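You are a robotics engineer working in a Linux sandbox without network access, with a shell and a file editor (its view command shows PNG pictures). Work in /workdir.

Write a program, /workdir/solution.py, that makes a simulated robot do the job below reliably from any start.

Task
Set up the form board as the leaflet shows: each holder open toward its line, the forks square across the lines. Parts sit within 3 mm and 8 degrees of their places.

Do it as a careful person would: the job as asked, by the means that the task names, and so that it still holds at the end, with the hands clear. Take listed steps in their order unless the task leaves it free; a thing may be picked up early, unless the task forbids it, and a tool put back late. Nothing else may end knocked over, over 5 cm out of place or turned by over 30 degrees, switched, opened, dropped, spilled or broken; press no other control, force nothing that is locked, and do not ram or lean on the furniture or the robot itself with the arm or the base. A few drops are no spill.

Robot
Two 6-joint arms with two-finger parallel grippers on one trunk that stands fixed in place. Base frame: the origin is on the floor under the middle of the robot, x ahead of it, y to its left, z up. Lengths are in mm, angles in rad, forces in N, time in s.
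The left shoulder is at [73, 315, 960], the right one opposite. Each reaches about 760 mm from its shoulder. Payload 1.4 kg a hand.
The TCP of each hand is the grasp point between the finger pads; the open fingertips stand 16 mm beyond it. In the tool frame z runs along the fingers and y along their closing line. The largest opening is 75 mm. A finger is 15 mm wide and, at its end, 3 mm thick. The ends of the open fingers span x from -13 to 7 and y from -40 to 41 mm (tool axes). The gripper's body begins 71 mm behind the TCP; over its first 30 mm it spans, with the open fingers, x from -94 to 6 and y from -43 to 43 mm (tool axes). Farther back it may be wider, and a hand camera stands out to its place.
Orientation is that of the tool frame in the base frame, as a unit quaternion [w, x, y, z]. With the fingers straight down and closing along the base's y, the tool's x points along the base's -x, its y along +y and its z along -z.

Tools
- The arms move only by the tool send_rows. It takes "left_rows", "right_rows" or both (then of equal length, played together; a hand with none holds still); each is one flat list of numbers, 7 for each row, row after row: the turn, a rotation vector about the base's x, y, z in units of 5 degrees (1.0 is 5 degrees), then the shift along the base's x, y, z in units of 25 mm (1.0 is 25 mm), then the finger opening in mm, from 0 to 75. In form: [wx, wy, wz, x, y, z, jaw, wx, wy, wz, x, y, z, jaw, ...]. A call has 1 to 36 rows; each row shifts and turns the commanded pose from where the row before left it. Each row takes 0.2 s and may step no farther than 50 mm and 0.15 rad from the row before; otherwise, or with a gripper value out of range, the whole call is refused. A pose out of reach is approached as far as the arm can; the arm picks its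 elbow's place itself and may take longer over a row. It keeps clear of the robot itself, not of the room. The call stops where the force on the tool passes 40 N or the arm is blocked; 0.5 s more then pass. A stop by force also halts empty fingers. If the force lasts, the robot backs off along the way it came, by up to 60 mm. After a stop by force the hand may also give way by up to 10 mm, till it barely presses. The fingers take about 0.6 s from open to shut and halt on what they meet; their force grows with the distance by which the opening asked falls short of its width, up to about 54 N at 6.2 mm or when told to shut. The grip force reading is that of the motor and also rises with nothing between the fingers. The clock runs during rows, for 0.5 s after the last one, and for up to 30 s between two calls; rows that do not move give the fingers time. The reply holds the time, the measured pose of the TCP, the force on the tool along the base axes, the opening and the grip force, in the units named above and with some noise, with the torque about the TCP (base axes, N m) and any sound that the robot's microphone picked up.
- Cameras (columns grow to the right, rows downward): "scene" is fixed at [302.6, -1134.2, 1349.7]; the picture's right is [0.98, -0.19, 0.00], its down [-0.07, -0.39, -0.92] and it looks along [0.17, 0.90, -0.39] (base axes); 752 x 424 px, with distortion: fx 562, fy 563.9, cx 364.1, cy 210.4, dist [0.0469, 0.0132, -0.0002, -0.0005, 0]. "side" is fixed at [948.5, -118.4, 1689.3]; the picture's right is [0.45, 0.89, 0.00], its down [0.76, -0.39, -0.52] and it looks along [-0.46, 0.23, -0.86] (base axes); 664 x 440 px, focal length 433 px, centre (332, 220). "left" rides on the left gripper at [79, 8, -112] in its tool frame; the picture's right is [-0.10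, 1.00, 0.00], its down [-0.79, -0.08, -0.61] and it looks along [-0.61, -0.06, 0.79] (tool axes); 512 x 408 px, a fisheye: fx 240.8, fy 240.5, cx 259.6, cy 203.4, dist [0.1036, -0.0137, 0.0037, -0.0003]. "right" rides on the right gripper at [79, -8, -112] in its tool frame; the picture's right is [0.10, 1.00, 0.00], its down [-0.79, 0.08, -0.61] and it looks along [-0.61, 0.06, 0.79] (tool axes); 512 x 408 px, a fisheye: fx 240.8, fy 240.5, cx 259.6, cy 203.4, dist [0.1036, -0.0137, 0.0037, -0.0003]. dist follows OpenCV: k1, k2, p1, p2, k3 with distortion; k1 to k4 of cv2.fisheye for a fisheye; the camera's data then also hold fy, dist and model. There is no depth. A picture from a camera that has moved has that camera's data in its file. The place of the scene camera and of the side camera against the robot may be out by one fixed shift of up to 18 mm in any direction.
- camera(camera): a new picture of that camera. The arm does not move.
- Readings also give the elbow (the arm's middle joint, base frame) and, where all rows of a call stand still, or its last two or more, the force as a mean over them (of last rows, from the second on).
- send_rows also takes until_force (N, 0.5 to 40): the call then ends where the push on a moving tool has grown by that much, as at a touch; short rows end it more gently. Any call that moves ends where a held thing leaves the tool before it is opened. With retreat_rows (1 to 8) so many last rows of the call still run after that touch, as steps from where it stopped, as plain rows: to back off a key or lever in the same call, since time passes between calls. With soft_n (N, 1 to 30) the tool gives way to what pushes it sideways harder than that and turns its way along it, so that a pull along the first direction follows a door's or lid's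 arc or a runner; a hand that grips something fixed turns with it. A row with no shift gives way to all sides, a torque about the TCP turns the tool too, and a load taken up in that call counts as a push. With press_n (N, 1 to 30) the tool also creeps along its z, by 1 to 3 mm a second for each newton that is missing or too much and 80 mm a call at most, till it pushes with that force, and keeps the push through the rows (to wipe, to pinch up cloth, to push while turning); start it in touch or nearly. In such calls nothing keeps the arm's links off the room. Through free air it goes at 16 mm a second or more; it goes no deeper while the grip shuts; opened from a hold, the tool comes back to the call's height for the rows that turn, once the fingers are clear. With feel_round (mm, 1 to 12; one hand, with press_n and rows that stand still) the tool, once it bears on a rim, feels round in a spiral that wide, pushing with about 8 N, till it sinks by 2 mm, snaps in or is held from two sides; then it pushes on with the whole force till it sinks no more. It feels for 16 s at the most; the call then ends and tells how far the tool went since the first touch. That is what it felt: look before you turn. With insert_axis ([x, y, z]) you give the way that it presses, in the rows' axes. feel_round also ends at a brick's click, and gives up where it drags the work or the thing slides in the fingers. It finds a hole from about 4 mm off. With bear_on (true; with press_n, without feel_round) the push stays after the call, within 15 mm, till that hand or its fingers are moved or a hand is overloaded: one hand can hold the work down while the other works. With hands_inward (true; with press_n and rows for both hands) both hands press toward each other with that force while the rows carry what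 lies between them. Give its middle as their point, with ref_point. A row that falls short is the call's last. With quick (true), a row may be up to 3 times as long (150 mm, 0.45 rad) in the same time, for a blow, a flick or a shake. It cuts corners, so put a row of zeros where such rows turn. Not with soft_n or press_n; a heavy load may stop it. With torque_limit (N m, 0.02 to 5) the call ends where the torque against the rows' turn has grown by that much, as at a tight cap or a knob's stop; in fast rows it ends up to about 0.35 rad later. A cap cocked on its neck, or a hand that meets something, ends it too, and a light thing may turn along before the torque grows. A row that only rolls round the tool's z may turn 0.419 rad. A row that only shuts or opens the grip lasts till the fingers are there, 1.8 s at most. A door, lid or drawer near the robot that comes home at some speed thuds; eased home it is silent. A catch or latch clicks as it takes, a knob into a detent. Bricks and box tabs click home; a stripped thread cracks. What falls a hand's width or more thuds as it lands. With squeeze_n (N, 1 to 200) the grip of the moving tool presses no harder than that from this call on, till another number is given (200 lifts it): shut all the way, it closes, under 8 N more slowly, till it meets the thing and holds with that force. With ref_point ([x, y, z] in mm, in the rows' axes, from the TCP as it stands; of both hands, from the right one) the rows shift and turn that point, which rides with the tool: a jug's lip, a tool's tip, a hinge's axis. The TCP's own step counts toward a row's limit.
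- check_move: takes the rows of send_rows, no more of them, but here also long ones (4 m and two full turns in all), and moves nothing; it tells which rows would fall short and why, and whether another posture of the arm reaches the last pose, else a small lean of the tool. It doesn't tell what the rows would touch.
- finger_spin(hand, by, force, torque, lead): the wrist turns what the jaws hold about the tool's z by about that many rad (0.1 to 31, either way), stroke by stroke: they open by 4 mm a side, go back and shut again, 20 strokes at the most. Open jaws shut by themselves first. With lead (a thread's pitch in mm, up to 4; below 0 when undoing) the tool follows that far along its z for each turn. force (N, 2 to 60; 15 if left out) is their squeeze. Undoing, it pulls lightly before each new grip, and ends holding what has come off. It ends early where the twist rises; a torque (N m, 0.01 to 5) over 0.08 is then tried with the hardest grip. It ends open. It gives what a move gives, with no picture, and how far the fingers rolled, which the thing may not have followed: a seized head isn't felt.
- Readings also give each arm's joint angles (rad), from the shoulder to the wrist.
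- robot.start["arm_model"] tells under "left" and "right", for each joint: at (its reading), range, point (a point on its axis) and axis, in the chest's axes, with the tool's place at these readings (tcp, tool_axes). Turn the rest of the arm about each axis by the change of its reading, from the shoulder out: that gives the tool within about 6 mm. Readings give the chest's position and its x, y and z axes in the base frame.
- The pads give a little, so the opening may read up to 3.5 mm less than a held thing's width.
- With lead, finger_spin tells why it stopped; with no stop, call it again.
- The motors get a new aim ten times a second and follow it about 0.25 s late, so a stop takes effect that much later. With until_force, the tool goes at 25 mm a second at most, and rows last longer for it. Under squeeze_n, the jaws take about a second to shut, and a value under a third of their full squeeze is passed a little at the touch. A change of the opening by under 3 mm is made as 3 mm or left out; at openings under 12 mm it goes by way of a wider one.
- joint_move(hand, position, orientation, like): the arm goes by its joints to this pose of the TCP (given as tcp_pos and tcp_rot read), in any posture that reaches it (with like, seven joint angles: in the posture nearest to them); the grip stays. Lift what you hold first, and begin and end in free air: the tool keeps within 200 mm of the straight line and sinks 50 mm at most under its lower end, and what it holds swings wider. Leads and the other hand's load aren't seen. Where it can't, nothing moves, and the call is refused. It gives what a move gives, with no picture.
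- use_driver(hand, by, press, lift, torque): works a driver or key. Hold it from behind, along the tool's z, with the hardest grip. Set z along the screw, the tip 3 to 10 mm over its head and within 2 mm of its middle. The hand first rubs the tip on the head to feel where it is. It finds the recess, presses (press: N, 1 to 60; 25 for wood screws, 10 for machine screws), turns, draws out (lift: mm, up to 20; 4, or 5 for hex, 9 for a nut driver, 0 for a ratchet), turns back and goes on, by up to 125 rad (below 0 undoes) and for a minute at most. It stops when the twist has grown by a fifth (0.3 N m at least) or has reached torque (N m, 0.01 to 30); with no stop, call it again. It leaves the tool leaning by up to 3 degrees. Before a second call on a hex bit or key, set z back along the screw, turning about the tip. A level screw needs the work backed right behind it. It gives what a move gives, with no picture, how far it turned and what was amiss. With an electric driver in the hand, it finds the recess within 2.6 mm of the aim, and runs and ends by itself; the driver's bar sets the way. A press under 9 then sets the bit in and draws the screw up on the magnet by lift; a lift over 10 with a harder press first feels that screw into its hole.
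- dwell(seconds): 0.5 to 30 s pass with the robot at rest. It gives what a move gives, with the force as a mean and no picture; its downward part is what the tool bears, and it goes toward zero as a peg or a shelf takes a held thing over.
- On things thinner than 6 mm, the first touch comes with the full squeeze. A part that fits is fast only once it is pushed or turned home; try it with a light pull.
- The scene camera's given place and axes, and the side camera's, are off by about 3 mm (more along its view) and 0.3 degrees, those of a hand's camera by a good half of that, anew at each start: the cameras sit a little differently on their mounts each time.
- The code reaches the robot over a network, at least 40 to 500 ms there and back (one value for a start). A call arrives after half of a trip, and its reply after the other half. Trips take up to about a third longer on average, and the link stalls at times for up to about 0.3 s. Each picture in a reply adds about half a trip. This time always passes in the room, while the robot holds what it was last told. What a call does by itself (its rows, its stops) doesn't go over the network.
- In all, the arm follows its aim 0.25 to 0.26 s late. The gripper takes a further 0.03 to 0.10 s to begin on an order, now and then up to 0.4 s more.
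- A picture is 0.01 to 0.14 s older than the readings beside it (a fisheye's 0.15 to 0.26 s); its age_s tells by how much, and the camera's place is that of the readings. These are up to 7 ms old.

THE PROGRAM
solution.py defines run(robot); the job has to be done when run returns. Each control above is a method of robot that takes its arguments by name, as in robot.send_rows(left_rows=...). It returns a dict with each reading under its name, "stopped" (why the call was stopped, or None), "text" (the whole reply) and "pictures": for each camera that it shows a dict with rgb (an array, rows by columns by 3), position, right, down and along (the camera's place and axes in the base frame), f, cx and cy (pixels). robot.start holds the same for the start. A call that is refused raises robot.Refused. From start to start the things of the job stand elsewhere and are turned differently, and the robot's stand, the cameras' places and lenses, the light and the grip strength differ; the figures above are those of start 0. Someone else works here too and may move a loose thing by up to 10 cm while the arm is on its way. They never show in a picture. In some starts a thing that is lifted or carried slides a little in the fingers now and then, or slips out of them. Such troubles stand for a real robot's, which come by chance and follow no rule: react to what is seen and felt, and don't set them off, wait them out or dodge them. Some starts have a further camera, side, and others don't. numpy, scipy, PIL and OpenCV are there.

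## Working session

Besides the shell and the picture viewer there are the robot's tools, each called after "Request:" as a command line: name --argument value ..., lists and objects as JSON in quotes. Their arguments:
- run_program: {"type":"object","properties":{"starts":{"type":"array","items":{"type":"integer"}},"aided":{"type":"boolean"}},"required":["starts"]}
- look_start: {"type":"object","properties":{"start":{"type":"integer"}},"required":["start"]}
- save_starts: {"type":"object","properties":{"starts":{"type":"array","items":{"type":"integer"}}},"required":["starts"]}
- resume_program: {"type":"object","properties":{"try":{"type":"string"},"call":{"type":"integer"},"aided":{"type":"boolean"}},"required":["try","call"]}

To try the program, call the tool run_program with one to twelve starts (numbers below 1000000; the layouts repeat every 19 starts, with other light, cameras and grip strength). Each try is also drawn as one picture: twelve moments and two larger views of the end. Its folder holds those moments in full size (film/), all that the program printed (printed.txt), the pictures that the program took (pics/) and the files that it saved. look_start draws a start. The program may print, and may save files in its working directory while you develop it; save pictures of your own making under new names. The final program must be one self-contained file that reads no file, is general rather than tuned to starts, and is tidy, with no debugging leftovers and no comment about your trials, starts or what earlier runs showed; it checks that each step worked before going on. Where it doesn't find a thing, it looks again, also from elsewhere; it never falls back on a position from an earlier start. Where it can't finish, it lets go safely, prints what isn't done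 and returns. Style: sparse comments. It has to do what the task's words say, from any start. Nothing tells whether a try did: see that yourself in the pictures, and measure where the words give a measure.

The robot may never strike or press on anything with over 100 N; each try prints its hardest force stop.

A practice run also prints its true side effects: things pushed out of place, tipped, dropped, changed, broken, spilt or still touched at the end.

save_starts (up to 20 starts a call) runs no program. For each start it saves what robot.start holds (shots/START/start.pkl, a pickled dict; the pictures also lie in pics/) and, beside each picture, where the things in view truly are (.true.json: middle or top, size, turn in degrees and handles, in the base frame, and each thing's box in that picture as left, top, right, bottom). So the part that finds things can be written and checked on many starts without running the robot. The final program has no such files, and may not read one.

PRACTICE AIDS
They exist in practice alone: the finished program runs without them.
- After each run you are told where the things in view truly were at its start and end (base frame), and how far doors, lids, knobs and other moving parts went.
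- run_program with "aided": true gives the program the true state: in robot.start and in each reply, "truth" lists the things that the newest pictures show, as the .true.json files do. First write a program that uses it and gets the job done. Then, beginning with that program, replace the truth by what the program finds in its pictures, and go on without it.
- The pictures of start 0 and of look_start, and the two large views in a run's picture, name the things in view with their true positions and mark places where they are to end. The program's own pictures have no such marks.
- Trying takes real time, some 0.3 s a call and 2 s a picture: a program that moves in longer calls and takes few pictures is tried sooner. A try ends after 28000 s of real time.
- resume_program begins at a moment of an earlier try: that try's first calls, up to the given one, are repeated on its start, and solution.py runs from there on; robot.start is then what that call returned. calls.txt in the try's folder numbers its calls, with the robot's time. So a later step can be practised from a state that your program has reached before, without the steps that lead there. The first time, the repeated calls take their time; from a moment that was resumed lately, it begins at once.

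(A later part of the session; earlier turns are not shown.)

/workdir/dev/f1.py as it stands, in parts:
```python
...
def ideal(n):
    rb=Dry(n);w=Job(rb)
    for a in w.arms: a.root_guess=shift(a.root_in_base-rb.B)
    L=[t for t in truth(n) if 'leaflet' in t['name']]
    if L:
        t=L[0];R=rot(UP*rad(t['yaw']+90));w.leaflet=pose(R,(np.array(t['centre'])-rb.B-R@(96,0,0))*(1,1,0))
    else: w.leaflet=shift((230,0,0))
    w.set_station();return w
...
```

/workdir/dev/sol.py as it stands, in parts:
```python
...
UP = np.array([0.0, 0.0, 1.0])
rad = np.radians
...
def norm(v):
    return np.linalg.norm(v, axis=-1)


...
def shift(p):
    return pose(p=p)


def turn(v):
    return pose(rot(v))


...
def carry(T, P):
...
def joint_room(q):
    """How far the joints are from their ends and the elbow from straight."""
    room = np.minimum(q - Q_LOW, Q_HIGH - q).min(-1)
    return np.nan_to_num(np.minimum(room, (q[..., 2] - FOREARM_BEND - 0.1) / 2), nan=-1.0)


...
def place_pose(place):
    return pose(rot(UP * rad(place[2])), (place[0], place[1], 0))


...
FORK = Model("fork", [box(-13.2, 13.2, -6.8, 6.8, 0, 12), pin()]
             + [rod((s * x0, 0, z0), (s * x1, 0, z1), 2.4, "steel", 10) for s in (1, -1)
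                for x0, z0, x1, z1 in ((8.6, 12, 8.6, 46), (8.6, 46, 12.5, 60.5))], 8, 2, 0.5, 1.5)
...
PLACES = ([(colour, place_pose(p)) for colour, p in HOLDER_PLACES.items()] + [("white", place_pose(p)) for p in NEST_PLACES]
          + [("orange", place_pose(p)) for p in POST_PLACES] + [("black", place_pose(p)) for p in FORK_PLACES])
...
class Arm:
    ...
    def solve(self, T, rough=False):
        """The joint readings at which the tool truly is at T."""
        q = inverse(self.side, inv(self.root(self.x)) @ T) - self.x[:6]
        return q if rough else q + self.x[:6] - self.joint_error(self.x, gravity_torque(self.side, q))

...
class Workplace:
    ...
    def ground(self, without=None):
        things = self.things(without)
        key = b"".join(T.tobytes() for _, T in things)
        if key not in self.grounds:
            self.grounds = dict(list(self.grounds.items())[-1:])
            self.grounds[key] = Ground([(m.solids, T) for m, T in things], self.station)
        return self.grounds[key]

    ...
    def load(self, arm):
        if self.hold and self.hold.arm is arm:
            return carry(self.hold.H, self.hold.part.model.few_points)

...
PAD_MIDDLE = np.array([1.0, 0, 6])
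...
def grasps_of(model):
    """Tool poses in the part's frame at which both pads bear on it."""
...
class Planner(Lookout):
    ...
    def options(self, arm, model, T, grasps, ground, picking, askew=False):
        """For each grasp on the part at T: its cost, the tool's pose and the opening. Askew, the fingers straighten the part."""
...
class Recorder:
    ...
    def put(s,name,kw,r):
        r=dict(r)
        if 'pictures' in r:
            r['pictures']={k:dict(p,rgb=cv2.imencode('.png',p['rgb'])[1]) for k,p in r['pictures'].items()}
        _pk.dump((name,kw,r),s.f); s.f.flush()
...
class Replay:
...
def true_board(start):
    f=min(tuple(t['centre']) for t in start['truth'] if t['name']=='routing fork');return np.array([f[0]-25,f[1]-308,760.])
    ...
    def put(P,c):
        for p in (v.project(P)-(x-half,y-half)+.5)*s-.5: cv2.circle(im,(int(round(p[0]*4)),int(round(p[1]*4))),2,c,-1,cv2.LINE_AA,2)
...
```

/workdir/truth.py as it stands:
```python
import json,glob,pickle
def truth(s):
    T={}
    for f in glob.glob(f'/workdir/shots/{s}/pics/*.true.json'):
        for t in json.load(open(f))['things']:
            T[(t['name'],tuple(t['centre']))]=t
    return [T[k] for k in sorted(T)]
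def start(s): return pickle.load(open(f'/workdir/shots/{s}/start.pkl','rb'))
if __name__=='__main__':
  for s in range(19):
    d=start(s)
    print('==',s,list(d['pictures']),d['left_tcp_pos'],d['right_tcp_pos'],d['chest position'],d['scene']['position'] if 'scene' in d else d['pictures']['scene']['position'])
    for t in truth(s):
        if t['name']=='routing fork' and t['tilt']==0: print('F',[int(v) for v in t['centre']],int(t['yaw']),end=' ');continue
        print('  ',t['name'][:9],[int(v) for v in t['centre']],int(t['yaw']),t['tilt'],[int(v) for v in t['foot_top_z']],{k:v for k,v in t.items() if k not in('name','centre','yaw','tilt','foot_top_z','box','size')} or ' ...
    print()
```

```bash
cd /workdir/dev && export OMP_NUM_THREADS=1 OPENBLAS_NUM_THREADS=1 && cat > f2.py <<'E'
from f1 import *
for n in map(int,sys.argv[1:]):
    w=ideal(n);print('layout',n,w.robot.B[:2])
    for c,T in PLACES:
        if c!='black': put(w,c,T)
    T0=place_pose((66,70,90));m=FORK;g=grasps_of(m)
    for lean,dy in [(0,0),(0,-5),(0,5),(4,0),(8,0),(12,0),(16,0),(0,-20),(0,20),(0,-30),(0,30),(0,-45),(0,45)]:
        T=shift(T0[:3,3])@turn((0,-rad(lean),0))@turn(UP*rad(90+dy));s=''
        for a in w.arms:
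            cost,tools,_=w.options(a,m,T,g.tools,w.ground(),False);tot=cost+g.costs;k=tot.argmin()
            s+=' %s n%3d '%(a.name[0],np.isfinite(cost).sum())+('cost %.1f tilt %.0f z %s y %s slack %.2f'%(tot[k],np.degrees(np.arccos(-tools[k][2,2])),tools[k][:3,2].round(1),g.tools[k][:3,1].round(),joint_room(a.solve(tools[k]))) if np.isfinite(tot[k]) else '')
        print('  ',lean,dy,s)
E
python3 f2.py 0 11 13 14; python3 -c "
from sol import *
g=grasps_of(FORK)
for G,w,c in zip(*g):
    if w>20 and G[2,2]<-.2: print(carry(G,PAD_MIDDLE).round(),G[:3,2].round(2),np.degrees(np.arccos(-G[2,2])).round(),round(c,1))
"; grep -E "truly|black" ../runs/011_start19/log.txt | tail -30 | cut -c1-200
```

```text
layout 0 [510. 100.]
   0 0  r n  0  l n  8 cost 3.1 tilt 8 z [-0.  -0.1 -1. ] y [0. 1. 0.] slack 0.19
   0 -5  r n  0  l n 14 cost 3.3 tilt 8 z [-0.  -0.1 -1. ] y [0. 1. 0.] slack 0.13
   0 5  r n  0  l n  2 cost 3.6 tilt 0 z [ 0.  0. -1.] y [0. 1. 0.] slack 0.17
   4 0  r n  0  l n  7 cost 2.1 tilt 8 z [ 0.1 -0.1 -1. ] y [0. 1. 0.] slack 0.18
   8 0  r n  0  l n  7 cost 2.2 tilt 8 z [ 0.1  0.  -1. ] y [0. 1. 0.] slack 0.24
   12 0  r n  0  l n  0 
   16 0  r n  0  l n  0 
   0 -20  r n  0  l n  0 
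   0 20  r n  0  l n  5 cost 1.8 tilt 23 z [ 0.1 -0.4 -0.9] y [0. 1. 0.] slack 0.27
   0 -30  r n  0  l n 23 cost 1.7 tilt 8 z [ 0.1  0.1 -1. ] y [0. 1. 0.] slack 0.20
   0 30  r n  0  l n  7 cost 1.7 tilt 23 z [ 0.2 -0.3 -0.9] y [0. 1. 0.] slack 0.33
   0 -45  r n  0  l n 14 cost 1.8 tilt 23 z [ 0.3  0.3 -0.9] y [0. 1. 0.] slack 0.28
   0 45  r n  0  l n  8 cost 1.7 tilt 23 z [ 0.3 -0.3 -0.9] y [0. 1. 0.] slack 0.39
layout 11 [560. -50.]
   0 0  r n  0  l n  0 
   0 -5  r n  0  l n  0 
   0 5  r n  0  l n  0 
   4 0  r n  0  l n  0 
   8 0  r n  0  l n  0 
   12 0  r n  0  l n  0 
   16 0  r n  0  l n  0 
   0 -20  r n  0  l n  0 
   0 20  r n  0  l n  0 
   0 -30  r n  2 cost 4.6 tilt 45 z [ 0.4  0.6 -0.7] y [0. 1. 0.] slack 0.16 l n  0 
   0 30  r n  0  l n  0 
   0 -45  r n  0  l n  0 
   0 45  r n  0  l n  0 
layout 13 [ 510. -100.]
   0 0  r n 10 cost 1.6 tilt 38 z [ 0.   0.6 -0.8] y [0. 1. 0.] slack 0.18 l n  0 
   0 -5  r n 15 cost 1.9 tilt 38 z [ 0.1  0.6 -0.8] y [0. 1. 0.] slack 0.07 l n  0 
   0 5  r n  0  l n  0 
   4 0  r n 15 cost 2.1 tilt 30 z [ 0.1  0.5 -0.9] y [0. 1. 0.] slack 0.17 l n  0 
   8 0  r n 17 cost 2.6 tilt 11 z [ 0.1  0.1 -1. ] y [0. 1. 0.] slack 0.10 l n  0 
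   12 0  r n  0  l n  0 
   16 0  r n  0  l n  0 
   0 -20  r n  6 cost 2.2 tilt 30 z [ 0.2  0.5 -0.9] y [0. 1. 0.] slack 0.20 l n  0 
   0 20  r n  0  l n  0 
   0 -30  r n  8 cost 2.3 tilt 30 z [ 0.2  0.4 -0.9] y [0. 1. 0.] slack 0.27 l n  0 
   0 30  r n  0  l n  0 
   0 -45  r n  1 cost 2.8 tilt 30 z [ 0.4  0.4 -0.9] y [0. 1. 0.] slack 0.33 l n  0 
   0 45  r n  0  l n  0 
layout 14 [510.  50.]
   0 0  r n  0  l n  2 cost 3.9 tilt 8 z [-0.  -0.1 -1. ] y [0. 1. 0.] slack 0.13
   0 -5  r n  0  l n  8 cost 3.5 tilt 45 z [-0.1 -0.7 -0.7] y [0. 1. 0.] slack 0.14
   0 5  r n  0  l n  0 
   4 0  r n  0  l n  2 cost 3.4 tilt 16 z [ 0.1 -0.3 -1. ] y [0. 1. 0.] slack 0.13
   8 0  r n  0  l n  3 cost 2.6 tilt 11 z [ 0.1 -0.1 -1. ] y [0. 1. 0.] slack 0.18
   12 0  r n  0  l n  0 
   16 0  r n  0  l n  0 
   0 -20  r n  0  l n  0 
   0 20  r n  0  l n  2 cost 2.1 tilt 23 z [ 0.1 -0.4 -0.9] y [0. 1. 0.] slack 0.20
   0 -30  r n  1 cost 5.2 tilt 45 z [ 0.4  0.6 -0.7] y [0. 1. 0.] slack 0.13 l n  0 
   0 30  r n  0  l n  4 cost 1.9 tilt 23 z [ 0.2 -0.3 -0.9] y [0. 1. 0.] slack 0.27
   0 -45  r n  0  l n 10 cost 2.2 tilt 8 z [ 0.1  0.1 -1. ] y [0. 1. 0.] slack 0.15
   0 45  r n  0  l n  6 cost 1.7 tilt 23 z [ 0.3 -0.3 -0.9] y [0. 1. 0.] slack 0.33
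[0. 0. 4.] [ 0.    0.97 -0.26] 75.0 1.8
[0. 0. 4.] [ 0.    0.92 -0.38] 68.0 1.8
[0. 0. 4.] [ 0.    0.87 -0.5 ] 60.0 1.8
[0. 0. 4.] [-0.   -0.26 -0.97] 15.0 1.9
[0. 0. 4.] [-0.   -0.38 -0.92] 23.0 1.9
[0. 0. 4.] [-0.   -0.5  -0.87] 30.0 1.9
[0. 0. 4.] [-0.   -0.61 -0.79] 38.0 1.9
[0. 0. 4.] [-0.   -0.71 -0.71] 45.0 1.9
[0. 0. 4.] [-0.   -0.79 -0.61] 52.0 1.9
[0. 0. 4.] [-0.   -0.87 -0.5 ] 60.0 1.9
[0. 0. 4.] [-0.   -0.92 -0.38] 68.0 1.9
[0. 0. 4.] [-0.   -0.97 -0.26] 75.0 1.9
[0. 0. 8.] [ 0.    0.97 -0.26] 75.0 1.9
[0. 0. 8.] [ 0.    0.92 -0.38] 68.0 1.9
[0. 0. 8.] [ 0.    0.87 -0.5 ] 60.0 1.9
[0. 0. 8.] [-0.   -0.26 -0.97] 15.0 1.8
[0. 0. 8.] [-0.   -0.38 -0.92] 23.0 1.8
[0. 0. 8.] [-0.   -0.5  -0.87] 30.0 1.8
[0. 0. 8.] [-0.   -0.61 -0.79] 38.0 1.8
[0. 0. 8.] [-0.   -0.71 -0.71] 45.0 1.8
[0. 0. 8.] [-0.   -0.79 -0.61] 52.0 1.8
[0. 0. 8.] [-0.   -0.87 -0.5 ] 60.0 1.8
[0. 0. 8.] [-0.   -0.92 -0.38] 68.0 1.8
[0. 0. 8.] [-0.   -0.97 -0.26] 75.0 1.8
[981] before pick black [ 75.1 362.2   8.8] tilt 0 yaw 0.0 [0.39 0.19 0.3  0.25] err [0.1 0.2 1.4] tilt 0/0 dyaw 0.0 
[995] review black [124.82 362.41   8.6 ] [-0.05 -0.06  0.66  0.44] [0.11 0.04 0.11 0.03] [7.35 1.76]
[1005] released black [  0.  139.8   8.8] tilt 0 yaw 0.1 [0.74 0.49 0.38 0.25] err [ 0.  -0.2  1.4] tilt 0/0 dyaw 0.1 SITS
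[1005] === black [ 74 308   8] tilt 0 left cost 2.7 tool tilt 23 grasp at [-5.  0. 12.] dir [ 0.4  0.  -0.9] y [0. 1. 0.] DIRECT [  0. -75.   0.] t 1935 cpu 175
[1007] before pick black [ 75.1 308.2   8.9] tilt 0 yaw 179.9 [0.98 0.73 0.43 0.25] err [0.  0.3 1.4] tilt 0/0 dyaw -0.1 
[1031] released black [  0.1 -75.1   8.6] tilt 0 yaw 0.0 [0.83 0.47 0.4  0.25] err [ 0.  -0.1  1.2] tilt 0/0 dyaw -1.0 SITS
[1035] review black [  0.04 139.83   8.83] [0.23 0.18 1.   0.74] [0.6  0.37 0.27 0.25] [0.46 0.01]
[1040]     black [ -90.1 -105.1    8.8] tilt 0 yaw -4.6 [0.72 0.58 0.21 0.25]
[1040]     black [  35.  -155.     9.1] tilt 0 yaw -120.7 [0.39 0.33 0.11 0.25]
[1040]     black [ -0.  -75.3   9.3] tilt 0 yaw -1.6 [0.64 0.43 0.22 0.25]
[1040]     black [ -0.1 140.2   9.4] tilt 0 yaw 0.7 [0.56 0.39 0.26 0.25]
[1040]     black [124.8 362.4   8.6] tilt 0 yaw 1.4 [0.44 0.21 0.29 0.19]
[1040] === NO STEP black [([35, -155, 9], 1), ([124, 362, 8], 1)]
[1049] === NO STEP black [([34, -154, 9], 1), ([124, 362, 8], 1)]
[1055] === black [  34 -155    7] tilt 0 right cost 3.2 tool tilt 23 grasp at [ 0.  0. 12.] dir [ 0.4  0.  -0.9] y [0. 1. 0.] DIRECT [  35. -155.    0.] t 2049 cpu 189
[1058] before pick black [  34.9 -155.     8.6] tilt 0 yaw -119.8 [0.58 0.38 0.35 0.25] err [-0.1 -0.1  1.2] tilt 0/0 dyaw 0.2 
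[1082] released black [  35.  -155.     8.4] tilt 0 yaw 46.0 [0.71 0.39 0.36 0.25] err [-0. -0.  1.] tilt 0/0 dyaw -0.0 SITS
[1084] review black [ -90.06 -105.11    8.81] [0.17 0.16 1.   0.72] [0.55 0.37 0.25 0.25] [0.36 0.09]
[1089]     black [ -90.  -104.8    9.4] tilt 0 yaw -0.0 [0.57 0.4  0.25 0.25]
[1089]     black [  35.1 -155.2    8.4] tilt 0 yaw 44.6 [0.56 0.36 0.26 0.25]
[1089]     black [ -0.  -74.8   8.9] tilt 0 yaw 1.7 [0.63 0.41 0.29 0.25]
[1089]     black [  0.1 140.4   8.2] tilt 0 yaw 0.4 [0.59 0.35 0.31 0.25]
[1089]     black [125.1 362.3   9.2] tilt 0 yaw 1.7 [0.52 0.34 0.29 0.25]
[1089] === NO STEP black [([125, 362, 9], 1)]
[1093] === NO STEP black [([124, 362, 7], 1)]
[1106]     black [ -89.9 -105.     7.8] tilt 0 yaw -0.2 [0.63 0.44 0.18 0.25]
[1106]     black [  34.9 -155.2    9.1] tilt 0 yaw 45.3 [0.57 0.4  0.23 0.25]
[1106]     black [ -0.3 -74.9   9.5] tilt 0 yaw 1.3 [0.49 0.45 0.25 0.25]
[1106]     black [  0.  140.3   9. ] tilt 0 yaw 1.1 [0.72 0.49 0.29 0.25]
[1106]     black [124.9 362.4   9.4] tilt 0 yaw -178.0 [0.7  0.41 0.32 0.25]
```

```bash
cd /workdir/dev && export OMP_NUM_THREADS=1 OPENBLAS_NUM_THREADS=1 && cat > mv.py <<'E'
# true moves of parts between pictures, and the held part's true pose in the tool frame
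from sol import *
import sys,pickle
def calls(d):
    f=open(d+'/calls.pkl','rb')
    while True:
        try: yield pickle.load(f)
        except (EOFError,pickle.UnpicklingError): return
for d in sys.argv[1:]:
    last={};print(d)
    for i,(n,kw,r) in enumerate(calls('../runs/'+d)):
        if i==0: print(r['truth'][0]);B=true_board(r)
        if r.get('stopped'): print(i,'STOP',r['stopped'])
        if n not in('camera','start'): last_r=r;continue
        for t in r['truth']:
            key=t.get('id') or (t['name'],t.get('colour'))
        break
E
python3 mv.py 011_start19; python3 - <<'E'
import pickle
f=open('/workdir/runs/011_start19/calls.pkl','rb')
for i in range(40):
    n,kw,r=pickle.load(f)
    if i in (1,2,3): print(n,list(r.keys()),len(r.get('truth') or []));print(r['text'][:900])
print([t for t in r['truth']][:3])
E
```

```text
011_start19
{'name': 'clip nest', 'centre': [317.0, 233.0, 762.0], 'size': [23.0, 23.0, 44.0], 'yaw': 98.0, 'tilt': 0, 'foot_top_z': [740.0, 784.0]}
send_rows ['stopped', 'text', 'clock', 'left_tcp_pos', 'left_tcp_rot', 'left_contact_force', 'left_moment', 'left_gripper_width', 'left_grip_force', 'left_joint angles', 'left_elbow', 'right_tcp_pos', 'right_tcp_rot', 'right_contact_force', 'right_moment', 'right_gripper_width', 'right_grip_force', 'right_joint angles', 'right_elbow', "left joints allow a turn about the tool's z of", 'chest position', 'chest axes', 'truth', 'pictures'] 15
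clock: 4.4
left_tcp_pos: [259.5, 559.7, 999.5]
left_tcp_rot: [0.11, -0.429, 0.895, 0.052]
left_contact_force: [-1.6, -2.7, -1.8]
left_moment: [0.01, 0.04, -0.05]
left_gripper_width: 75.0
left_grip_force: 0.0
left_joint angles: [-0.916, 0.155, 0.0, 1.567, 1.175, 1.562, -0.023]
left_elbow: [97.0, 348.0, 1221.0]
right_tcp_pos: [270.2, -27.4, 960.5]
right_tcp_rot: [-0.002, -0.004, 1.0, 0.005]
right_contact_force: [-0.8, 0.9, 1.0]
right_moment: [0.01, -0.06, 0.0]
right_gripper_width: 75.0
right_grip_force: 0.1
right_joint angles: [0.817, 0.386, 0.0, 1.44, 1.311, 1.562, 0.81]
right_elbow: [141.9, -213.0, 1205.0]
left joints allow a turn about the tool's z of: [2.094, -2.094]
chest position: [-0.0, 0.1, 960.1]
chest axes: [[1.0, 0.0, 0.0], [0.0, 1.0, 0.0], [0.0, 0.0, 1.0]]
send_rows ['stopped', 'text', 'clock', 'left_tcp_pos', 'left_tcp_rot', 'left_contact_force', 'left_moment', 'left_gripper_width', 'left_grip_force', 'left_joint angles', 'left_elbow', 'right_tcp_pos', 'right_tcp_rot', 'right_contact_force', 'right_moment', 'right_gripper_width', 'right_grip_force', 'right_joint angles', 'right_elbow', "right joints allow a turn about the tool's z of", 'chest position', 'chest axes', 'truth', 'pictures'] 16
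clock: 7.9
left_tcp_pos: [259.6, 559.9, 999.7]
left_tcp_rot: [0.111, -0.429, 0.895, 0.052]
left_contact_force: [-1.7, -3.3, -1.2]
left_moment: [0.0, 0.06, -0.01]
left_gripper_width: 75.0
left_grip_force: 0.0
left_joint angles: [-0.918, 0.155, 0.0, 1.566, 1.175, 1.562, -0.023]
left_elbow: [97.0, 348.0, 1221.0]
right_tcp_pos: [409.8, -70.5, 941.2]
right_tcp_rot: [0.224, 0.118, 0.962, -0.103]
right_contact_force: [-2.2, -3.5, -0.7]
right_moment: [-0.01, 0.06, 0.06]
right_gripper_width: 75.0
right_grip_force: 0.1
right_joint angles: [0.688, 0.515, 0.0, 1.335, 1.117, 2.039, 0.89]
right_elbow: [175.9, -204.9, 1190.1]
right joints allow a turn about the tool's z of: [1.047, -3.142]
chest position: [-0.0, 0.1, 960.1]
chest axes: [[1.0, 0.0, 0.0], [0.0, 1.0, 0.0], [0.0, 0.0, 1.0]]
camera ['stopped', 'text', 'taken', 'truth', 'pictures'] 16
taken
[{'name': 'clip nest', 'centre': [317.0, 233.0, 762.0], 'size': [23.0, 23.0, 44.0], 'yaw': 98.0, 'tilt': 0, 'foot_top_z': [740.0, 784.0]}, {'name': 'clip nest', 'centre': [558.0, 355.0, 762.0], 'size': [23.0, 23.0, 44.0], 'yaw': 20.0, 'tilt': 0, 'foot_top_z': [740.0, 784.0]}, {'name': 'guide post', 'centre': [361.0, 567.0, 776.0], 'size': [19.0, 19.0, 73.0], 'yaw': 36.0, 'tilt': 0, 'foot_top_z': [740.0, 813.0]}]
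```

```bash
cd /workdir/dev && export OMP_NUM_THREADS=1 OPENBLAS_NUM_THREADS=1 && cat > mv.py <<'E'
# parts that turn up somewhere new, away from the hands
import sys,pickle,numpy as np
def calls(d):
    f=open(d+'/calls.pkl','rb')
    while True:
        try: yield pickle.load(f)
        except (EOFError,pickle.UnpicklingError): return
if __name__=='__main__':
  for d in sys.argv[1:]:
    seen=[];print(d)
    for i,(n,kw,r) in enumerate(calls('../runs/'+d)):
        if r.get('stopped'): print(' ',i,'STOP',r['stopped'])
        if 'left_tcp_pos' in r: tcp=np.array([r['left_tcp_pos'],r['right_tcp_pos']]);wd=[r['left_gripper_width'],r['right_gripper_width']]
        for t in r.get('truth') or []:
            c=np.array(t['centre'])
            if 'leaflet' in t['name'] and not any(s[0]==t['name'] for s in seen): seen.append((t['name'],c))
            if not any(s[0]==t['name'] and np.linalg.norm(s[1]-c)<4 for s in seen):
                g=np.linalg.norm(tcp-c,axis=1)
                if i and g.min()>45: print(' ',i,n,t['name'],c,'tilt',t['tilt'],'tcp gap',g.round(),'width',wd[g.argmin()])
                seen.append((t['name'],c))
E
python3 mv.py 011_start19 011_start21 012_start38 012_start40 012_start57 012_start76 012_start78 012_start97
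```

```text
011_start19
  6 send_rows harness clip [ 829. -445.  752.] tilt 0 tcp gap [1182.  397.] width 75.0
  154 STOP stopped in row 5 (right hand): the held thing left the tool; the commanded pose is now the measured one
  154 send_rows connector holder [ 590. -283.  763.] tilt 90 tcp gap [936.  81.] width 0.0
  488 send_rows wire coil [870. 670. 753.] tilt 0 tcp gap [ 247. 1396.] width 42.3
011_start21
  4 send_rows harness clip [ 779. -546.  752.] tilt 0 tcp gap [1246.  414.] width 75.0
  27 send_rows wire coil [820. 570. 753.] tilt 0 tcp gap [ 398. 1284.] width 75.0
012_start38
  6 send_rows harness clip [ 829. -445.  752.] tilt 0 tcp gap [1181.  398.] width 75.1
012_start40
  4 send_rows harness clip [ 779. -545.  752.] tilt 0 tcp gap [1246.  410.] width 74.9
  27 send_rows wire coil [820. 570. 753.] tilt 0 tcp gap [ 447. 1285.] width 74.9
012_start57
  4 send_rows harness clip [ 829. -446.  752.] tilt 0 tcp gap [1181.  390.] width 74.9
012_start76
  6 send_rows parts bin [ 850. -470.  790.] tilt 0 tcp gap [1206.  405.] width 75.0
  7 camera harness clip [ 829. -446.  752.] tilt 0 tcp gap [1182.  398.] width 75.0
  25 send_rows wire coil [870. 670. 753.] tilt 0 tcp gap [ 447. 1395.] width 75.0
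012_start78
  4 send_rows harness clip [ 779. -546.  752.] tilt 0 tcp gap [1245.  410.] width 75.0
  27 send_rows wire coil [820. 570. 753.] tilt 0 tcp gap [ 398. 1284.] width 75.0
012_start97
  4 send_rows harness clip [ 779. -546.  752.] tilt 0 tcp gap [1247.  414.] width 75.0
  27 send_rows wire coil [820. 570. 753.] tilt 0 tcp gap [ 399. 1286.] width 75.0
```

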